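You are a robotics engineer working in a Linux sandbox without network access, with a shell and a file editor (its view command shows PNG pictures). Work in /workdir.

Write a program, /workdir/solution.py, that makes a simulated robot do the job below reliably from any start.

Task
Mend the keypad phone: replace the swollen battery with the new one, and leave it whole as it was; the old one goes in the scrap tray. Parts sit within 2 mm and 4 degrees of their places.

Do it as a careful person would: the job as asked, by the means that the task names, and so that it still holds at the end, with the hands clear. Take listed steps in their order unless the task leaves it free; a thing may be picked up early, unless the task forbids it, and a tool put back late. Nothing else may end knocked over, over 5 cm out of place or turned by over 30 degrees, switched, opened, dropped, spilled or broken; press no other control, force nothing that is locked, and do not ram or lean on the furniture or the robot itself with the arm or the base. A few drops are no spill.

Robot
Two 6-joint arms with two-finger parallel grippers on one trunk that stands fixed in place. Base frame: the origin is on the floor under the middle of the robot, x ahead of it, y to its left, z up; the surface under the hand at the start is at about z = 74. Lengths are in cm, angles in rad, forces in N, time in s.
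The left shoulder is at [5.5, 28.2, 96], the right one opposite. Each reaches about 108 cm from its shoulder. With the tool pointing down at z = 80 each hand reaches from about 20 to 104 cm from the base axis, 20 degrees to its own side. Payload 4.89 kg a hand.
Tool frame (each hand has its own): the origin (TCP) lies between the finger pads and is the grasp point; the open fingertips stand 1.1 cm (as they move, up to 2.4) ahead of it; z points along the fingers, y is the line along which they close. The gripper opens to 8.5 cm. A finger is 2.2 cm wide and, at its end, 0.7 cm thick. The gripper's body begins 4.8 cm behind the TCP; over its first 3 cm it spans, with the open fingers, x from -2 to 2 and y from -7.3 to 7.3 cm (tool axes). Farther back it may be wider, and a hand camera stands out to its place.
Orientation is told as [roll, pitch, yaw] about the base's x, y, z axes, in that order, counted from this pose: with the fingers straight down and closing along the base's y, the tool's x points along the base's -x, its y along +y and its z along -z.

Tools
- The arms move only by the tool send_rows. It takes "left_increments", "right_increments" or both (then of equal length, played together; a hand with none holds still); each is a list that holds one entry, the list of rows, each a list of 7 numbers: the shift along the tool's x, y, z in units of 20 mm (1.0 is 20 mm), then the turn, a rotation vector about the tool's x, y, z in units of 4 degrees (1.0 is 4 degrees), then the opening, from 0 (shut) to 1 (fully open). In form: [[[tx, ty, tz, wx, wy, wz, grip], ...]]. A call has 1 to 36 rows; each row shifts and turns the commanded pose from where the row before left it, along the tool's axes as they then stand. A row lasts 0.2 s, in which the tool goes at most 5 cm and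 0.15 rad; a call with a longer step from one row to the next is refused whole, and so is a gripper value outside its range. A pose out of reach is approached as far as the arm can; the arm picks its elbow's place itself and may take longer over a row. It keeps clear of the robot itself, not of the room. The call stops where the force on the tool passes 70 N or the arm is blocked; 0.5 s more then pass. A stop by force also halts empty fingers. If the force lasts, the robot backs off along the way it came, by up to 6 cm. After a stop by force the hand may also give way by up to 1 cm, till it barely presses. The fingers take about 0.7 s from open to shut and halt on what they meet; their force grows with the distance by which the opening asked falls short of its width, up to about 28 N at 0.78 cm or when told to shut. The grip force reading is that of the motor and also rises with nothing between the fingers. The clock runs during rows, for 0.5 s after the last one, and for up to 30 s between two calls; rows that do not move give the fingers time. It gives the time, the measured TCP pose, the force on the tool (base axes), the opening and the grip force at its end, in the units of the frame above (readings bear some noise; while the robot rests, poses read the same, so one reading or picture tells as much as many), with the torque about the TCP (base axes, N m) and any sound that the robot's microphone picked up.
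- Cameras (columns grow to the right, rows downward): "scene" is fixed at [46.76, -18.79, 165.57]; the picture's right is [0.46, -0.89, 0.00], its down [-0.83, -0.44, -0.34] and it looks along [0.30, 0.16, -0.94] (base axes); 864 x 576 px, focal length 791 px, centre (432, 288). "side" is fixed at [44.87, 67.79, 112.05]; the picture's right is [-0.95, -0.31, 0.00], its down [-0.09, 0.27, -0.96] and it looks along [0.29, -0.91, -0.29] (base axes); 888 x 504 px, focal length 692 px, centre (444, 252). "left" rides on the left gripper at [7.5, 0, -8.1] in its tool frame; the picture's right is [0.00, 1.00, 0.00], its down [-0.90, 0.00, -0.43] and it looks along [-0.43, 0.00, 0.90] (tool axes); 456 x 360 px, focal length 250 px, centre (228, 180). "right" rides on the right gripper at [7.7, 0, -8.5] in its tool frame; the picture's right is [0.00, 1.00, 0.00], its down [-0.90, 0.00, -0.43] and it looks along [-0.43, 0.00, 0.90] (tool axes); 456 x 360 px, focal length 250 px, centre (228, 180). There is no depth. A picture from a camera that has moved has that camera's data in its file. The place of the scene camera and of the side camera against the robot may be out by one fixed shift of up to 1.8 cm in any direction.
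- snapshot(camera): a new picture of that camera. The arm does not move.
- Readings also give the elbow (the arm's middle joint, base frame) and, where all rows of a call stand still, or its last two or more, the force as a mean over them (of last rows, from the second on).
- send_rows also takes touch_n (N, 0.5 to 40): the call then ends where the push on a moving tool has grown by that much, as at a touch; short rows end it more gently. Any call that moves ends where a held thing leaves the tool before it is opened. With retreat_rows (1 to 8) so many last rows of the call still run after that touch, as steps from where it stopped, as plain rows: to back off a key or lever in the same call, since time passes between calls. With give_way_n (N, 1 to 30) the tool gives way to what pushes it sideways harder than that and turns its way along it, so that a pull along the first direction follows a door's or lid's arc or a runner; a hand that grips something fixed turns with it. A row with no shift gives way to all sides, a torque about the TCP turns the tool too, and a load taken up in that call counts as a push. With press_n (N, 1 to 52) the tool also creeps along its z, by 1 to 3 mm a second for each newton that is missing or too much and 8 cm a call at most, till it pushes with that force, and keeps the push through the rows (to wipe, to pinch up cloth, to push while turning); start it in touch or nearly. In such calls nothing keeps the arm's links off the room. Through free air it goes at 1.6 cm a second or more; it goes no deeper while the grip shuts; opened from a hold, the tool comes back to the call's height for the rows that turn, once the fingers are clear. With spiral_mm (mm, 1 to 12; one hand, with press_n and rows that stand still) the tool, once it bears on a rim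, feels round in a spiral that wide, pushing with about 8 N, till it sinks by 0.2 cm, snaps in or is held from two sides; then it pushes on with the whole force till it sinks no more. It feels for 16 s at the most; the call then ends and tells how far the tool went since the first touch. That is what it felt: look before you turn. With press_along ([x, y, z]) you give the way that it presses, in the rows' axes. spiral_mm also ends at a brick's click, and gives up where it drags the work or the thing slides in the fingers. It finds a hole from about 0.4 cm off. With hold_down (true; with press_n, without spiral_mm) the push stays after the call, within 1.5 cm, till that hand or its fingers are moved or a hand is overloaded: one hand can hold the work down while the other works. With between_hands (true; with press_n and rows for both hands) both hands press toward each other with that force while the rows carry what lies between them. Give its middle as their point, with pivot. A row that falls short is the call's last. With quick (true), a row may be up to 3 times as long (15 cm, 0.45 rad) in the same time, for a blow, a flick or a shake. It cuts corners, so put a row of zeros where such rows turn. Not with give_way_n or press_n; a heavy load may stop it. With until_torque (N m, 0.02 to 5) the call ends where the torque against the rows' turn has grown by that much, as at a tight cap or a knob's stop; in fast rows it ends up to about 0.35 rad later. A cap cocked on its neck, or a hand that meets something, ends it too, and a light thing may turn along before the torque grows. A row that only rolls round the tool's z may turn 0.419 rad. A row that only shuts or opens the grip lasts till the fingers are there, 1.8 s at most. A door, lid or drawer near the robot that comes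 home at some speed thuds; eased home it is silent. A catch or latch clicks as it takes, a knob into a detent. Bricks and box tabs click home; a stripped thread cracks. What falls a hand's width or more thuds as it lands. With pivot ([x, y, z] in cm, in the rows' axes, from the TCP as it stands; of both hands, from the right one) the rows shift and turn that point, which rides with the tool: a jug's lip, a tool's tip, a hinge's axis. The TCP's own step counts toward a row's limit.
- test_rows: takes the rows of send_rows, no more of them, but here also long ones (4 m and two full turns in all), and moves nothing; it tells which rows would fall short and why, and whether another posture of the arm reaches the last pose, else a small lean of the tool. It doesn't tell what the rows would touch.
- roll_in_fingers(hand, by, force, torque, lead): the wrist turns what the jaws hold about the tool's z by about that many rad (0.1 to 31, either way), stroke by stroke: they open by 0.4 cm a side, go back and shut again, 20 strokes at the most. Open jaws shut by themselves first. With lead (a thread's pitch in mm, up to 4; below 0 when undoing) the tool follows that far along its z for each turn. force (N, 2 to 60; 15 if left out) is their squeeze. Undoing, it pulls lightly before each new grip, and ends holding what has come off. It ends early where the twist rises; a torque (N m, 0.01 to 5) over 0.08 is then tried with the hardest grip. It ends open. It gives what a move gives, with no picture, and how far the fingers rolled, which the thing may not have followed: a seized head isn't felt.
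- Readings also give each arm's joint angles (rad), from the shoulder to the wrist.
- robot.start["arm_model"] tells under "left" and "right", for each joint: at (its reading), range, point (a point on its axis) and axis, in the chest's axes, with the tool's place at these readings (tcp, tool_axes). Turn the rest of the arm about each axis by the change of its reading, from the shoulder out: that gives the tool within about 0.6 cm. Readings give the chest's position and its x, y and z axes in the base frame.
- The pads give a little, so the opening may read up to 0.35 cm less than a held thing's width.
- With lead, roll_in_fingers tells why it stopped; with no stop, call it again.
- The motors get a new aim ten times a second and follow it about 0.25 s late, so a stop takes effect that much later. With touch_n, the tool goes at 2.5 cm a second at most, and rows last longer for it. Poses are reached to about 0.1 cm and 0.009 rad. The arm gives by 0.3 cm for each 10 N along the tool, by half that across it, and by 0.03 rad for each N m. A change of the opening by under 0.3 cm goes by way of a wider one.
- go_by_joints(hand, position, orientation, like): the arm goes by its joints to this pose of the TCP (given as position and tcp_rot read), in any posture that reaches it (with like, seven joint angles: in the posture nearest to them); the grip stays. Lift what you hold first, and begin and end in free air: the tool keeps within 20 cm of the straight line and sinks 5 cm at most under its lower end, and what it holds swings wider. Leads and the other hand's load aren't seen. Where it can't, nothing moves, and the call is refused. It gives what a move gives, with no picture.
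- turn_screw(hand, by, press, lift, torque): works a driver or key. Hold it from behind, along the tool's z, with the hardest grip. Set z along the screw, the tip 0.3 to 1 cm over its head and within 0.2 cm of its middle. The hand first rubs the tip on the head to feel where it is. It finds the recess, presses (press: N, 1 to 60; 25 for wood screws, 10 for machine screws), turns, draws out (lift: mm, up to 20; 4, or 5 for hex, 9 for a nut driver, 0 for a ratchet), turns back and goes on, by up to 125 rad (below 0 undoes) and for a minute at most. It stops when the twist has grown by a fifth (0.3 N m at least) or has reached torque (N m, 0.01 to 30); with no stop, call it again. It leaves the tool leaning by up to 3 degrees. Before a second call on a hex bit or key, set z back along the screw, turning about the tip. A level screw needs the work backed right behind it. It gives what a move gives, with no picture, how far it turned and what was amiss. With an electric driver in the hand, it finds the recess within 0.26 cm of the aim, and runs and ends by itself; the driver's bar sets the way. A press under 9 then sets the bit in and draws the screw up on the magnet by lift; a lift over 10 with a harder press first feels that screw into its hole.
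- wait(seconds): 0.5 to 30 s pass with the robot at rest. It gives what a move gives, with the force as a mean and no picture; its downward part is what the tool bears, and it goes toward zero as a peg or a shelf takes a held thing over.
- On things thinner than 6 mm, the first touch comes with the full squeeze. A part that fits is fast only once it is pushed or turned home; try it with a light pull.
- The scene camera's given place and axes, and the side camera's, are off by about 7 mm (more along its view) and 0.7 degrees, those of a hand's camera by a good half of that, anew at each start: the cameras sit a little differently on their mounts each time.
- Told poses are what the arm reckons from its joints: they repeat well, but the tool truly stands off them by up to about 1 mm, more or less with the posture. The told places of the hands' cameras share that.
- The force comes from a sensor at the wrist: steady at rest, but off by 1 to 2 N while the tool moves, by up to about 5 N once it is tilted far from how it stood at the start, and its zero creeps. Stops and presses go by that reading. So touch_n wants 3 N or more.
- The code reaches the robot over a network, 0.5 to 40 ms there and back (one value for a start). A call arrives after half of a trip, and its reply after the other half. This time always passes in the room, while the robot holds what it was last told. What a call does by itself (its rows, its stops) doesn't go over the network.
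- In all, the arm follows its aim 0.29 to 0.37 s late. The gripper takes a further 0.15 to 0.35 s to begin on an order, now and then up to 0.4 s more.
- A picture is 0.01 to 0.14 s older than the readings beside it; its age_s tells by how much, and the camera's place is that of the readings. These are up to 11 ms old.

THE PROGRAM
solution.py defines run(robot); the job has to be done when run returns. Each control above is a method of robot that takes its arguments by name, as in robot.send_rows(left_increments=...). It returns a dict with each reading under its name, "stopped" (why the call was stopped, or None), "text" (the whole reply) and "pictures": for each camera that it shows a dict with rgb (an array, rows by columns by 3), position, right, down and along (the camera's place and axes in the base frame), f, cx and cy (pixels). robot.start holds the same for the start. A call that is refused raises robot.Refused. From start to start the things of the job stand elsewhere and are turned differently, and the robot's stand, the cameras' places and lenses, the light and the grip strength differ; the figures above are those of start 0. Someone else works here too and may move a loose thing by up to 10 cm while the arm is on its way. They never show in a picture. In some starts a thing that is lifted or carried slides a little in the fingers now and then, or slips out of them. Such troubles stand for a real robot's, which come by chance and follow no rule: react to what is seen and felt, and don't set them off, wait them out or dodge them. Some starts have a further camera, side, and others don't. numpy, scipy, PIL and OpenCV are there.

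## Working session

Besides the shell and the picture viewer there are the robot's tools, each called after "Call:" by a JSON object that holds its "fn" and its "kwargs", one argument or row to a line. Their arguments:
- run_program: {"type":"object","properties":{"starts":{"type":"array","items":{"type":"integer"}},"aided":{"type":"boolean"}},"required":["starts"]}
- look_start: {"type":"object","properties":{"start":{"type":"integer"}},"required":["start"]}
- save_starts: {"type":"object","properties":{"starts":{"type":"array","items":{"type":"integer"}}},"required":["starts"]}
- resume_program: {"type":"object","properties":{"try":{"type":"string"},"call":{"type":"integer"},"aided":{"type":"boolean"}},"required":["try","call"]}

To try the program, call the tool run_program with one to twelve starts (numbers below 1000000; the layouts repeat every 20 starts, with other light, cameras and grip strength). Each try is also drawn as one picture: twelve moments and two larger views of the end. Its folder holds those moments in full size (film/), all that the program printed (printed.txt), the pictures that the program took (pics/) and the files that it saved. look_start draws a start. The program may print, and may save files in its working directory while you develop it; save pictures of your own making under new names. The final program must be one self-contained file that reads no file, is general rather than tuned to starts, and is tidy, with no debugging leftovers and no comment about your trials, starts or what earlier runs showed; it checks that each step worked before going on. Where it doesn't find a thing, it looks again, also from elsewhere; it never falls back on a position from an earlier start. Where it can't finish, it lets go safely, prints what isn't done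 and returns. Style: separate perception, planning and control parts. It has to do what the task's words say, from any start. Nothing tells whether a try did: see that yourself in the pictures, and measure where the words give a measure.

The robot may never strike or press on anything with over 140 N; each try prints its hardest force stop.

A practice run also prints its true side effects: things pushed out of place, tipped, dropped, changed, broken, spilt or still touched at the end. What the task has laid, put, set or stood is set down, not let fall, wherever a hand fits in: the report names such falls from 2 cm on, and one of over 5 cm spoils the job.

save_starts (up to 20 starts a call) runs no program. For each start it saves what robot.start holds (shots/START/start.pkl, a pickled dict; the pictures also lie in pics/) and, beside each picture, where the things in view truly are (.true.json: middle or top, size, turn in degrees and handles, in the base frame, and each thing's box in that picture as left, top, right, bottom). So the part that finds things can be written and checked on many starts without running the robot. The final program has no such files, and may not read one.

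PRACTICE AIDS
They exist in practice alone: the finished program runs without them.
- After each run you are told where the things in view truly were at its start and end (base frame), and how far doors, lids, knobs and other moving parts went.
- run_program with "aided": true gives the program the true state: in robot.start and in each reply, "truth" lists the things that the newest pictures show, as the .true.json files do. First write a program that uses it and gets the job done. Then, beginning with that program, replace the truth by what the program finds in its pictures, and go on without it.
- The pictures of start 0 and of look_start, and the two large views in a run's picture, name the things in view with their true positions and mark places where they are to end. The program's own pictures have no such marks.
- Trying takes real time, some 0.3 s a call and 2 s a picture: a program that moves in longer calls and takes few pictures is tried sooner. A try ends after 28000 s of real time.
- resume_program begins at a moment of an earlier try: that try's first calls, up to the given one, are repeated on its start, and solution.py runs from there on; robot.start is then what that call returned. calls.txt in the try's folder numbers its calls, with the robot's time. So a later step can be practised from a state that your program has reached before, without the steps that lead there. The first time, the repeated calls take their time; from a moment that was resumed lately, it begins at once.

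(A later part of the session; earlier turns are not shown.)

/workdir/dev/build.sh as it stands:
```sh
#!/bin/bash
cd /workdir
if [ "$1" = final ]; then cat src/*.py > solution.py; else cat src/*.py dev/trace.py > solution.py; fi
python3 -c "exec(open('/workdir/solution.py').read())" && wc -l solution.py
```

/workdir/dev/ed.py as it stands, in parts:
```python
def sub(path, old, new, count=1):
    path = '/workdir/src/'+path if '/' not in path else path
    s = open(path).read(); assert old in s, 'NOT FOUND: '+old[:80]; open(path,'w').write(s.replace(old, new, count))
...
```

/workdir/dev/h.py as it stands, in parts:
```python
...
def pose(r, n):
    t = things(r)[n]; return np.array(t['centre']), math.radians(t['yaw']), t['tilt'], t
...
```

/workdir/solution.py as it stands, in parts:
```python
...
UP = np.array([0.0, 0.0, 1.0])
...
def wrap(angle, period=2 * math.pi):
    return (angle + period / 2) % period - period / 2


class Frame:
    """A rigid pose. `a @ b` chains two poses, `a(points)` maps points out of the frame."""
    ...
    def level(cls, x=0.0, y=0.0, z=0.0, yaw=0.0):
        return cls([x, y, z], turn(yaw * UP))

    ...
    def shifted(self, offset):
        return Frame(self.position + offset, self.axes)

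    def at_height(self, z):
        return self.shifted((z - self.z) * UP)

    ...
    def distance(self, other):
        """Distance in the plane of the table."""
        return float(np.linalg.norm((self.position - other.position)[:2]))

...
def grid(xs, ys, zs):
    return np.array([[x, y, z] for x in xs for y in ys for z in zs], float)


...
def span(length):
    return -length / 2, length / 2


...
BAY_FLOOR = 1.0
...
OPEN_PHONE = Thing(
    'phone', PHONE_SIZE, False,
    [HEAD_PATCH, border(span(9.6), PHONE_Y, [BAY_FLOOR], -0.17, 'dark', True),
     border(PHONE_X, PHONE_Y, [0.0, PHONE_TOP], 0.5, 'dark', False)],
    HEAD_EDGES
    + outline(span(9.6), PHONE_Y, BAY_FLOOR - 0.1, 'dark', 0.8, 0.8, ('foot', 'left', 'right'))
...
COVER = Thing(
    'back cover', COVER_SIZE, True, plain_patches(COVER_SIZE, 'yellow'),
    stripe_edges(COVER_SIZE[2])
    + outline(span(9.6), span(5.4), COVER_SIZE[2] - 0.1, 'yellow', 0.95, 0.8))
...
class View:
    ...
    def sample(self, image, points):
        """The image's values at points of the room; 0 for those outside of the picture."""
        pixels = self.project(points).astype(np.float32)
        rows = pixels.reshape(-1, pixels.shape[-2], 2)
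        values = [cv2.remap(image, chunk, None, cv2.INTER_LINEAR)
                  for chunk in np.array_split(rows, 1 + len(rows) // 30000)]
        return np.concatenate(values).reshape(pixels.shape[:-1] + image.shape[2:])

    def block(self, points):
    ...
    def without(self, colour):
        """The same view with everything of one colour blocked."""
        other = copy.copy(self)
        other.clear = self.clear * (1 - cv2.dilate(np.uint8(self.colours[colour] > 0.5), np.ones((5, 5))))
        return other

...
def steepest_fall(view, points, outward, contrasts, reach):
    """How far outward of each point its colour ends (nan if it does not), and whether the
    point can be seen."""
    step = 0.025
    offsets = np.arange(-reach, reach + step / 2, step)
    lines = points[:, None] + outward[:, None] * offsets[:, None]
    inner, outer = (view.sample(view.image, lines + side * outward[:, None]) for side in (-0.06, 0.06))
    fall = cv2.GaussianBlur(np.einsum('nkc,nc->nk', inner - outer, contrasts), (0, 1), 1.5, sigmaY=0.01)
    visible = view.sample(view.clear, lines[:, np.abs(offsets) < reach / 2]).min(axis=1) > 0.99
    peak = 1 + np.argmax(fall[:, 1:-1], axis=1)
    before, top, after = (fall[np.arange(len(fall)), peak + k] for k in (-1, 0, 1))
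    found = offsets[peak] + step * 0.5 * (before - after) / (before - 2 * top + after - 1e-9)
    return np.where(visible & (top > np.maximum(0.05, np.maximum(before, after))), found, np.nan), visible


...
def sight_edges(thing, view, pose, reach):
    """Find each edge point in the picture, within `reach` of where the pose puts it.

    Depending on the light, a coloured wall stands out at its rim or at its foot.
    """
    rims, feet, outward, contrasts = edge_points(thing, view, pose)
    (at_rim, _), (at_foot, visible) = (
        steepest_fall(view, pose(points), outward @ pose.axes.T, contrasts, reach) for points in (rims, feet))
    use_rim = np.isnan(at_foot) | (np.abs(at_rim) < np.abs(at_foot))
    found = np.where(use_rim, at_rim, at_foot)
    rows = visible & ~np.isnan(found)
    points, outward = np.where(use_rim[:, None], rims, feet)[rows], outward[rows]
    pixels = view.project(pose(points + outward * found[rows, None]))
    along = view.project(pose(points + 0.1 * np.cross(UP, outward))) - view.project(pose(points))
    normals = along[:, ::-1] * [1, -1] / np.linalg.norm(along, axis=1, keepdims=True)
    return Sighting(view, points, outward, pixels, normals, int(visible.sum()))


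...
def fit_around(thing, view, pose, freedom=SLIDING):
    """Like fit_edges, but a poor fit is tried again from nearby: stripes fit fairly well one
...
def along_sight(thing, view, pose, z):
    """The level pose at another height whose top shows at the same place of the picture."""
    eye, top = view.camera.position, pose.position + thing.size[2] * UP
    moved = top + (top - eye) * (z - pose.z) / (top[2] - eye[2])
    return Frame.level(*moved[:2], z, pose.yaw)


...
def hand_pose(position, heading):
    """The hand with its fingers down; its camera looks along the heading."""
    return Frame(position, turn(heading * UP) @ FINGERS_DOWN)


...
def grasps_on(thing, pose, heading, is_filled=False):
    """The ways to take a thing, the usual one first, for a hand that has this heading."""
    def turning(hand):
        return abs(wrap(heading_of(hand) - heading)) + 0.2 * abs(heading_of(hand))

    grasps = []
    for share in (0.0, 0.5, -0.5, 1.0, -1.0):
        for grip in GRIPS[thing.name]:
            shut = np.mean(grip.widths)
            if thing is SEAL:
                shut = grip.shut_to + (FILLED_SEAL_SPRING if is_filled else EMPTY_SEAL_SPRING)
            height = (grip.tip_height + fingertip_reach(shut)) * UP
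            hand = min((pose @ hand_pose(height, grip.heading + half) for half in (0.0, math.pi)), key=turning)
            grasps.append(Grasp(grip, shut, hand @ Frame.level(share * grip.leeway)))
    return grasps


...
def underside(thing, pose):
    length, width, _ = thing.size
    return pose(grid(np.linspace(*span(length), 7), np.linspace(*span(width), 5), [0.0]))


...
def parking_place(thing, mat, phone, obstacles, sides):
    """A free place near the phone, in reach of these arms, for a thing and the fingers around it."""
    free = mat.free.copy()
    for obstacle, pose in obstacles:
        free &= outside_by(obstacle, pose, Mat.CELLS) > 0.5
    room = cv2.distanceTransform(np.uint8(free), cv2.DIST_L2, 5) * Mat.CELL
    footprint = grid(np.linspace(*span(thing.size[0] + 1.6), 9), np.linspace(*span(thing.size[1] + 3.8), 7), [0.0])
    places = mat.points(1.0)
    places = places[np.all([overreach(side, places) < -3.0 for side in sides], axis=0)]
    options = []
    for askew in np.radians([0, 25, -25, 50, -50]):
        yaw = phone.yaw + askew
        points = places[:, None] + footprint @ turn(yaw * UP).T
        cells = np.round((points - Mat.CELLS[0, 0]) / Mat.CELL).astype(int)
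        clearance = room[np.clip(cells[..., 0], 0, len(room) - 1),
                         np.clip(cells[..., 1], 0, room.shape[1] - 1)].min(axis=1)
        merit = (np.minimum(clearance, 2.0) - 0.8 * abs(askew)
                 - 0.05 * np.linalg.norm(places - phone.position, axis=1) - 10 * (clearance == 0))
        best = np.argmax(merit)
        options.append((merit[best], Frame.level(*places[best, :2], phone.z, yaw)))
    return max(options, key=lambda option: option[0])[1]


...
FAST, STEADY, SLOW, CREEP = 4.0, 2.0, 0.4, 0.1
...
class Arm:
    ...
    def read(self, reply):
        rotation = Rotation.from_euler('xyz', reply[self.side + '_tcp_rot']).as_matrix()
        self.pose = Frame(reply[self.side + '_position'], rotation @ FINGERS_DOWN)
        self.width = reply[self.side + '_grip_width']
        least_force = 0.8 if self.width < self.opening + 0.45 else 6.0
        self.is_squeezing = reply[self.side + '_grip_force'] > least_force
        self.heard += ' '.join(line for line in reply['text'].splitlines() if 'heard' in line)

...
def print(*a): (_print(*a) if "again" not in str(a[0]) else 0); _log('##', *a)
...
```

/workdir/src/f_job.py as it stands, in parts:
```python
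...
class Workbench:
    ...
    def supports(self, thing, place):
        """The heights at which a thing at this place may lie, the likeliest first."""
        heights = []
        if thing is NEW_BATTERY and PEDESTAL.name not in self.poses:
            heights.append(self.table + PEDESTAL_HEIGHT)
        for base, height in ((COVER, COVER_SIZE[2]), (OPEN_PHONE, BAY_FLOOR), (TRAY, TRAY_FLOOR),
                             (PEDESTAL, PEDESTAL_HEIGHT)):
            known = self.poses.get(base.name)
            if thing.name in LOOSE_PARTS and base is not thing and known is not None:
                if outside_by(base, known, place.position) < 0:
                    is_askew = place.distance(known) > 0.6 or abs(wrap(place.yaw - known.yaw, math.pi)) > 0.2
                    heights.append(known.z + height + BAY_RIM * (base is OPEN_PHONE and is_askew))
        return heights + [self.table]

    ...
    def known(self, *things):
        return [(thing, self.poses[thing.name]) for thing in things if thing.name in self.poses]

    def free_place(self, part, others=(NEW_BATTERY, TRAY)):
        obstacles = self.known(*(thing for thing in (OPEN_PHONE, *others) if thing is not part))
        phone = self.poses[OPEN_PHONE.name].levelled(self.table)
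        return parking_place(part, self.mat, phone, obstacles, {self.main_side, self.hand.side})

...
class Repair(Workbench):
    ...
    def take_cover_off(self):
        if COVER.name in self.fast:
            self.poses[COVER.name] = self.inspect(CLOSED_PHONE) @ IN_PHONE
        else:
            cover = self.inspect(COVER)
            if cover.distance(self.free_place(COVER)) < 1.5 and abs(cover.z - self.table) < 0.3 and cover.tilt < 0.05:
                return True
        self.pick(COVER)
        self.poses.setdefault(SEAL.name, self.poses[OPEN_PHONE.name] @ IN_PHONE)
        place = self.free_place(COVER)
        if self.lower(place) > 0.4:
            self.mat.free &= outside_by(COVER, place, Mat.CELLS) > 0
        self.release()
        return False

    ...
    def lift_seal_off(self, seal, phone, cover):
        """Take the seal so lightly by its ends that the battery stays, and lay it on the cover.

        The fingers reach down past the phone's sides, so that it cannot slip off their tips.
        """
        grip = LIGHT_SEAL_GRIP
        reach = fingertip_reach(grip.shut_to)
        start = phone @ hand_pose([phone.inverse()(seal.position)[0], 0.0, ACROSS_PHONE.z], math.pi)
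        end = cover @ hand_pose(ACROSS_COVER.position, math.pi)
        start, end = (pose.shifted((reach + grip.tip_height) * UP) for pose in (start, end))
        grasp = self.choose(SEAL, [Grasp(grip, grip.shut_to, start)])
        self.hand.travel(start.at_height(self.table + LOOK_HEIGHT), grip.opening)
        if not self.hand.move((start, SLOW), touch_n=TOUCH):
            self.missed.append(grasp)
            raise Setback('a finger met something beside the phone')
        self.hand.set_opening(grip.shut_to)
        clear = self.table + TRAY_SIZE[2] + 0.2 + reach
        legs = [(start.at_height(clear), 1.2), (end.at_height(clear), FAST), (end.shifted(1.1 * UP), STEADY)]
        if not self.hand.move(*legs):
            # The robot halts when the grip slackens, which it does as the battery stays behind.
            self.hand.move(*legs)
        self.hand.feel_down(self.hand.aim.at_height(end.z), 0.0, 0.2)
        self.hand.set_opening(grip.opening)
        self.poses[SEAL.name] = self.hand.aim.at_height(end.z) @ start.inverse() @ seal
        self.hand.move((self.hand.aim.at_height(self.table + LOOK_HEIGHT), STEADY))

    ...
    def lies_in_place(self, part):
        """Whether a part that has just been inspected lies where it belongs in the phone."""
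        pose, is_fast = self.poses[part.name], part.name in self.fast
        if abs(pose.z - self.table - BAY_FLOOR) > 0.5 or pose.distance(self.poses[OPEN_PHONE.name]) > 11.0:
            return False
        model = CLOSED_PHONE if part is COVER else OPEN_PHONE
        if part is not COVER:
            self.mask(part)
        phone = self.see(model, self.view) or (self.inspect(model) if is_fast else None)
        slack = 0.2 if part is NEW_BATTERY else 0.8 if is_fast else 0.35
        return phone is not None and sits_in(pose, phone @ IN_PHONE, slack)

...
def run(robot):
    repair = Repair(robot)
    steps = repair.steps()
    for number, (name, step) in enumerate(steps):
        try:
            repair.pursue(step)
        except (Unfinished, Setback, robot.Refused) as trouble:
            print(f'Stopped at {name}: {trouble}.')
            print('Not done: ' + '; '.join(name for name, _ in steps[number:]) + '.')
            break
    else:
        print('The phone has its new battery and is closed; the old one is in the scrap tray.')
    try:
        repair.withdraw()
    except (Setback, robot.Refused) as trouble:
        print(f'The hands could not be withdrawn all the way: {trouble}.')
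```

View /workdir/runs/077_start41/film.png

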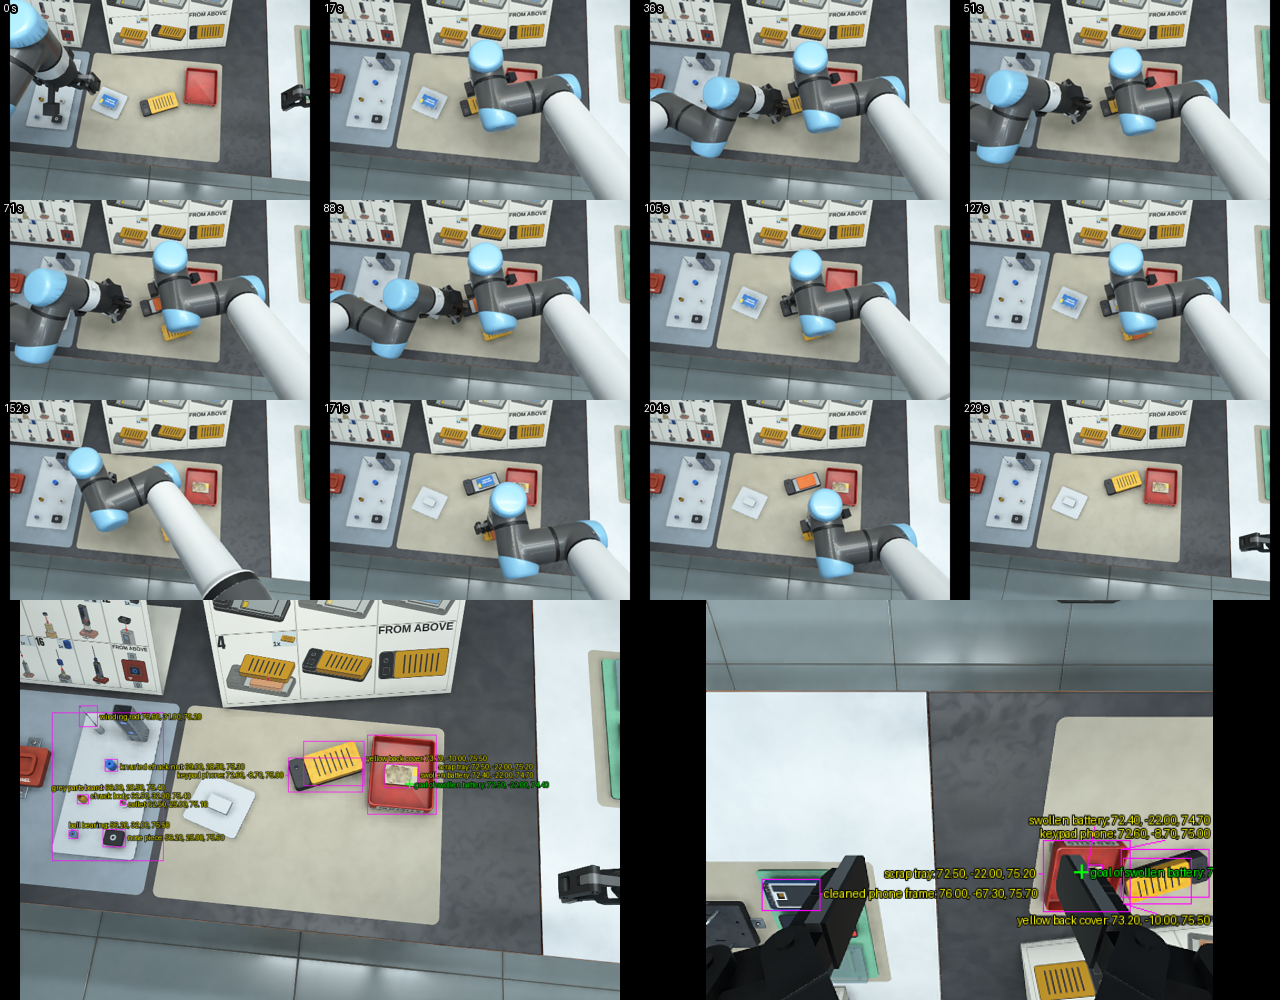

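```bash
cd /workdir && dev/build.sh final && awk '{ if (length($0)>105) print FILENAME": "FNR": "length($0) }' src/*.py; python3 - <<'EOF'
import ast, re, collections
s=open('/workdir/solution.py').read(); t=ast.parse(s)
words=collections.Counter(re.findall(r'[A-Za-z_]\w*', s))
for n in ast.walk(t):
    if isinstance(n,(ast.FunctionDef,ast.ClassDef)) and words[n.name]<2: print('unused def', n.name)
    if isinstance(n,ast.Assign):
        for tg in n.targets:
            for x in ast.walk(tg):
                nm = x.id if isinstance(x,ast.Name) else x.attr if isinstance(x,ast.Attribute) else None
                if nm and words[nm]<2: print('unused', nm)
for f in ast.walk(t):
    if isinstance(f,ast.FunctionDef):
        loads={x.id for x in ast.walk(f) if isinstance(x,ast.Name) and isinstance(x.ctx,ast.Load)}
        stores={x.id for x in ast.walk(f) if isinstance(x,ast.Name) and isinstance(x.ctx,ast.Store)}|{a.arg for a in f.args.args}
        u=stores-loads-{'_','self','cls'}
        if u: print(f.name,u)
EOF
grep -n -i -E "start [0-9]|trial|debug|todo|earlier run|truth|open\(" solution.py; python3 -m pyflakes solution.py 2>&1 | head -3
```

```text
1622 solution.py
src/c_perception.py: 52: 106
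src/c_perception.py: 192: 106
src/c_perception.py: 205: 110
src/d_planning.py: 81: 111
src/d_planning.py: 189: 115
src/f_job.py: 119: 109
src/f_job.py: 379: 118
src/f_job.py: 503: 109
src/f_job.py: 568: 107
unused def __matmul__
unused def __call__
557:    trials = [along_sight(thing, view, rough, z) for z in supports(rough)]
559:        trials.append(Frame.level(*starts[0]).at_height(trials[0].z))
561:    for trial in trials:
562:        fits.append(fit_around(thing, view, trial))
python3.13: No module named pyflakes
```

```bash
cd /workdir && cat > /tmp/e.py <<'EOF'
exec(open('/workdir/dev/ed.py').read())
sub(C, '''        rows = pixels.reshape(-1, pixels.shape[-2], 2)
        values = [cv2.remap(image, chunk, None, cv2.INTER_LINEAR)
                  for chunk in np.array_split(rows, 1 + len(rows) // 30000)]
        return np.concatenate(values).reshape(pixels.shape[:-1] + image.shape[2:])
''', '''        chunks = np.array_split(pixels.reshape(1, -1, 2), 1 + pixels.size // 60000, axis=1)
        values = [cv2.remap(image, chunk, None, cv2.INTER_LINEAR) for chunk in chunks]
        return np.concatenate(values, axis=1).reshape(pixels.shape[:-1] + image.shape[2:])
''')
sub(C, '''        other = copy.copy(self)
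        other.clear = self.clear * (1 - cv2.dilate(np.uint8(self.colours[colour] > 0.5), np.ones((5, 5))))
''', '''        coloured = cv2.dilate(np.uint8(self.colours[colour] > 0.5), np.ones((5, 5)))
        other = copy.copy(self)
        other.clear = self.clear * (1 - coloured)
''')
sub(C, '''    return np.where(visible & (top > np.maximum(0.05, np.maximum(before, after))), found, np.nan), visible
''', '''    is_peak = top > np.maximum(0.05, np.maximum(before, after))
    return np.where(visible & is_peak, found, np.nan), visible
''')
sub(C, '''    (at_rim, _), (at_foot, visible) = (
        steepest_fall(view, pose(points), outward @ pose.axes.T, contrasts, reach) for points in (rims, feet))
''', '''    at_rim, _ = steepest_fall(view, pose(rims), outward @ pose.axes.T, contrasts, reach)
    at_foot, visible = steepest_fall(view, pose(feet), outward @ pose.axes.T, contrasts, reach)
''')
sub(C, '''    trials = [along_sight(thing, view, rough, z) for z in supports(rough)]''', '''    candidates = [along_sight(thing, view, rough, z) for z in supports(rough)]''')
sub(C, '''        trials.append(Frame.level(*starts[0]).at_height(trials[0].z))''', '''        candidates.append(Frame.level(*starts[0]).at_height(candidates[0].z))''')
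sub(C, '''    for trial in trials:
        fits.append(fit_around(thing, view, trial))''', '''    for candidate in candidates:
        fits.append(fit_around(thing, view, candidate))''')
sub(D, '''            hand = min((pose @ hand_pose(height, grip.heading + half) for half in (0.0, math.pi)), key=turning)
''', '''            both_ways = [pose @ hand_pose(height, grip.heading + half) for half in (0.0, math.pi)]
            hand = min(both_ways, key=turning)
''')
sub(D, '''    footprint = grid(np.linspace(*span(thing.size[0] + 1.6), 9), np.linspace(*span(thing.size[1] + 3.8), 7), [0.0])
''', '''    length, width, _ = thing.size
    footprint = grid(np.linspace(*span(length + 1.6), 9), np.linspace(*span(width + 3.8), 7), [0.0])
''')
sub(F, '''                    is_askew = place.distance(known) > 0.6 or abs(wrap(place.yaw - known.yaw, math.pi)) > 0.2
''', '''                    is_askew = (place.distance(known) > 0.6
                                or abs(wrap(place.yaw - known.yaw, math.pi)) > 0.2)
''')
sub(F, '''            if cover.distance(self.free_place(COVER)) < 1.5 and abs(cover.z - self.table) < 0.3 and cover.tilt < 0.05:
                return True
''', '''            lies_flat = abs(cover.z - self.table) < 0.3 and cover.tilt < 0.05
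            if lies_flat and cover.distance(self.free_place(COVER)) < 1.5:
                return True
''')
sub(F, '''        legs = [(start.at_height(clear), 1.2), (end.at_height(clear), FAST), (end.shifted(1.1 * UP), STEADY)]
''', '''        legs = [(start.at_height(clear), 1.2), (end.at_height(clear), FAST),
                (end.shifted(1.1 * UP), STEADY)]
''')
sub(F, '''        if abs(pose.z - self.table - BAY_FLOOR) > 0.5 or pose.distance(self.poses[OPEN_PHONE.name]) > 11.0:
            return False
''', '''        is_near = pose.distance(self.poses[OPEN_PHONE.name]) < 11.0
        if not is_near or abs(pose.z - self.table - BAY_FLOOR) > 0.5:
            return False
''')
sub(F, '''        except (Unfinished, Setback, robot.Refused) as trouble:
''', '''        except Exception as trouble:  # Whatever it is, the hands must let go and come clear.
''')
EOF
python3 /tmp/e.py; dev/build.sh final; awk '{ if (length($0)>100) n++ } END {print n}' solution.py; awk '{ if (length($0)>105) print FNR }' solution.py; sed -n '/^class Repair/,$p' src/f_job.py | sed -n '50,80p;195,290p'
```

```text
1629 solution.py
17
        phone = self.inspect(model).levelled(self.table)
        views = [self.view]
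        for pose in calibration_viewpoints(phone, self.table):
            self.go(pose)
            views.append(self.look())
        error = fit_mount_error(model, views, phone)
        if error is None:
            raise Setback('the views of the phone do not agree')
        self.hand.mount_error = error
        return True

    def lay_out(self, part):
        """Lay the held part flat on a free place near the phone."""
        self.lower(self.free_place(part, (COVER, SEAL, NEW_BATTERY, TRAY)))
        self.release()

    def change_hands(self):
        self.let_go()
        self.hand.stand_aside()
        self.hand, self.helper = self.helper, self.hand
        if not self.hand.mount_error.any():
            self.pursue(lambda: self.calibrate(OPEN_PHONE))

    def fetch(self, part):
        """Have the other hand bring a part that lies beyond the reach of the main one."""
        self.change_hands()
        self.inspect(part)
        self.pick(part)
        self.lay_out(part)

    def take_cover_off(self):

        The fingers reach down past the phone's sides, so that it cannot slip off their tips.
        """
        grip = LIGHT_SEAL_GRIP
        reach = fingertip_reach(grip.shut_to)
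        start = phone @ hand_pose([phone.inverse()(seal.position)[0], 0.0, ACROSS_PHONE.z], math.pi)
        end = cover @ hand_pose(ACROSS_COVER.position, math.pi)
        start, end = (pose.shifted((reach + grip.tip_height) * UP) for pose in (start, end))
        grasp = self.choose(SEAL, [Grasp(grip, grip.shut_to, start)])
        self.hand.travel(start.at_height(self.table + LOOK_HEIGHT), grip.opening)
        if not self.hand.move((start, SLOW), touch_n=TOUCH):
            self.missed.append(grasp)
            raise Setback('a finger met something beside the phone')
        self.hand.set_opening(grip.shut_to)
        clear = self.table + TRAY_SIZE[2] + 0.2 + reach
        legs = [(start.at_height(clear), 1.2), (end.at_height(clear), FAST),
                (end.shifted(1.1 * UP), STEADY)]
        if not self.hand.move(*legs):
            # The robot halts when the grip slackens, which it does as the battery stays behind.
            self.hand.move(*legs)
        self.hand.feel_down(self.hand.aim.at_height(end.z), 0.0, 0.2)
        self.hand.set_opening(grip.opening)
        self.poses[SEAL.name] = self.hand.aim.at_height(end.z) @ start.inverse() @ seal
        self.hand.move((self.hand.aim.at_height(self.table + LOOK_HEIGHT), STEADY))

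    def scrap_old_battery(self):
        battery = self.inspect(OLD_BATTERY)
        if battery.z < self.table + 0.8:
            self.mask(OLD_BATTERY)
            tray = self.see(TRAY, self.view)
            if tray and outside_by(TRAY, tray, battery(body_corners(OLD_BATTERY))).max() < 0:
                return True
        self.take(OLD_BATTERY)

        def in_tray(tray):
            places = [tray @ Frame.level(z=TRAY_FLOOR, yaw=k * math.pi / 2) for k in range(4)]
            return min(places, key=lambda place: abs(heading_of(self.over(place))))

        self.lower(in_tray(self.peek(TRAY, in_tray, 2.0)))
        self.release()
        return False

    def fit(self, part):
        """Put a part into the phone, or make sure of it if it lies there."""
        if self.hand.side != self.main_side:
            self.change_hands()
        pose = self.inspect(part)
        if self.lies_in_place(part):
            if part.name in self.fast:
                return True
            if self.press_home(part):
                self.fast.add(part.name)
                return False
            pose = self.inspect(part)
        self.fast.discard(part.name)
        if overreach(self.hand.side, pose.position) > 0:
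            self.fetch(part)
            return False
        self.pick(part)
        if part is SEAL and not self.holds_empty_seal():
            self.release()
            self.uncover_new_battery()
        elif self.held.is_square:
            self.insert(part)
            return False
        else:
            self.lay_out(part)
        if part is SEAL:
            self.pursue(lambda: self.fit(NEW_BATTERY))
        return False

    def uncover_new_battery(self):
        """The seal has caught the new battery; they are parted like the old one and the seal."""
        del self.poses[NEW_BATTERY.name]
        self.seal_is_empty = False
        self.pursue(self.loosen_seal)
        self.pursue(lambda: self.free_battery(NEW_BATTERY))

    def lies_in_place(self, part):
        """Whether a part that has just been inspected lies where it belongs in the phone."""
        pose, is_fast = self.poses[part.name], part.name in self.fast
        is_near = pose.distance(self.poses[OPEN_PHONE.name]) < 11.0
        if not is_near or abs(pose.z - self.table - BAY_FLOOR) > 0.5:
            return False
        model = CLOSED_PHONE if part is COVER else OPEN_PHONE
        if part is not COVER:
            self.mask(part)
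        phone = self.see(model, self.view) or (self.inspect(model) if is_fast else None)
        slack = 0.2 if part is NEW_BATTERY else 0.8 if is_fast else 0.35
        return phone is not None and sits_in(pose, phone @ IN_PHONE, slack)

    def insert(self, part):
        """Lower the held part into the phone, trying around the aim if it lands on a rim.

        If the phone has been moved out of this hand's reach, the other hand takes over.
        """
```

```bash
cd /workdir && rm -rf src_v078 && cp -r src src_v078 && md5sum solution.py
```

```text
4925505da1a68f18b781d234787726a2  solution.py
```

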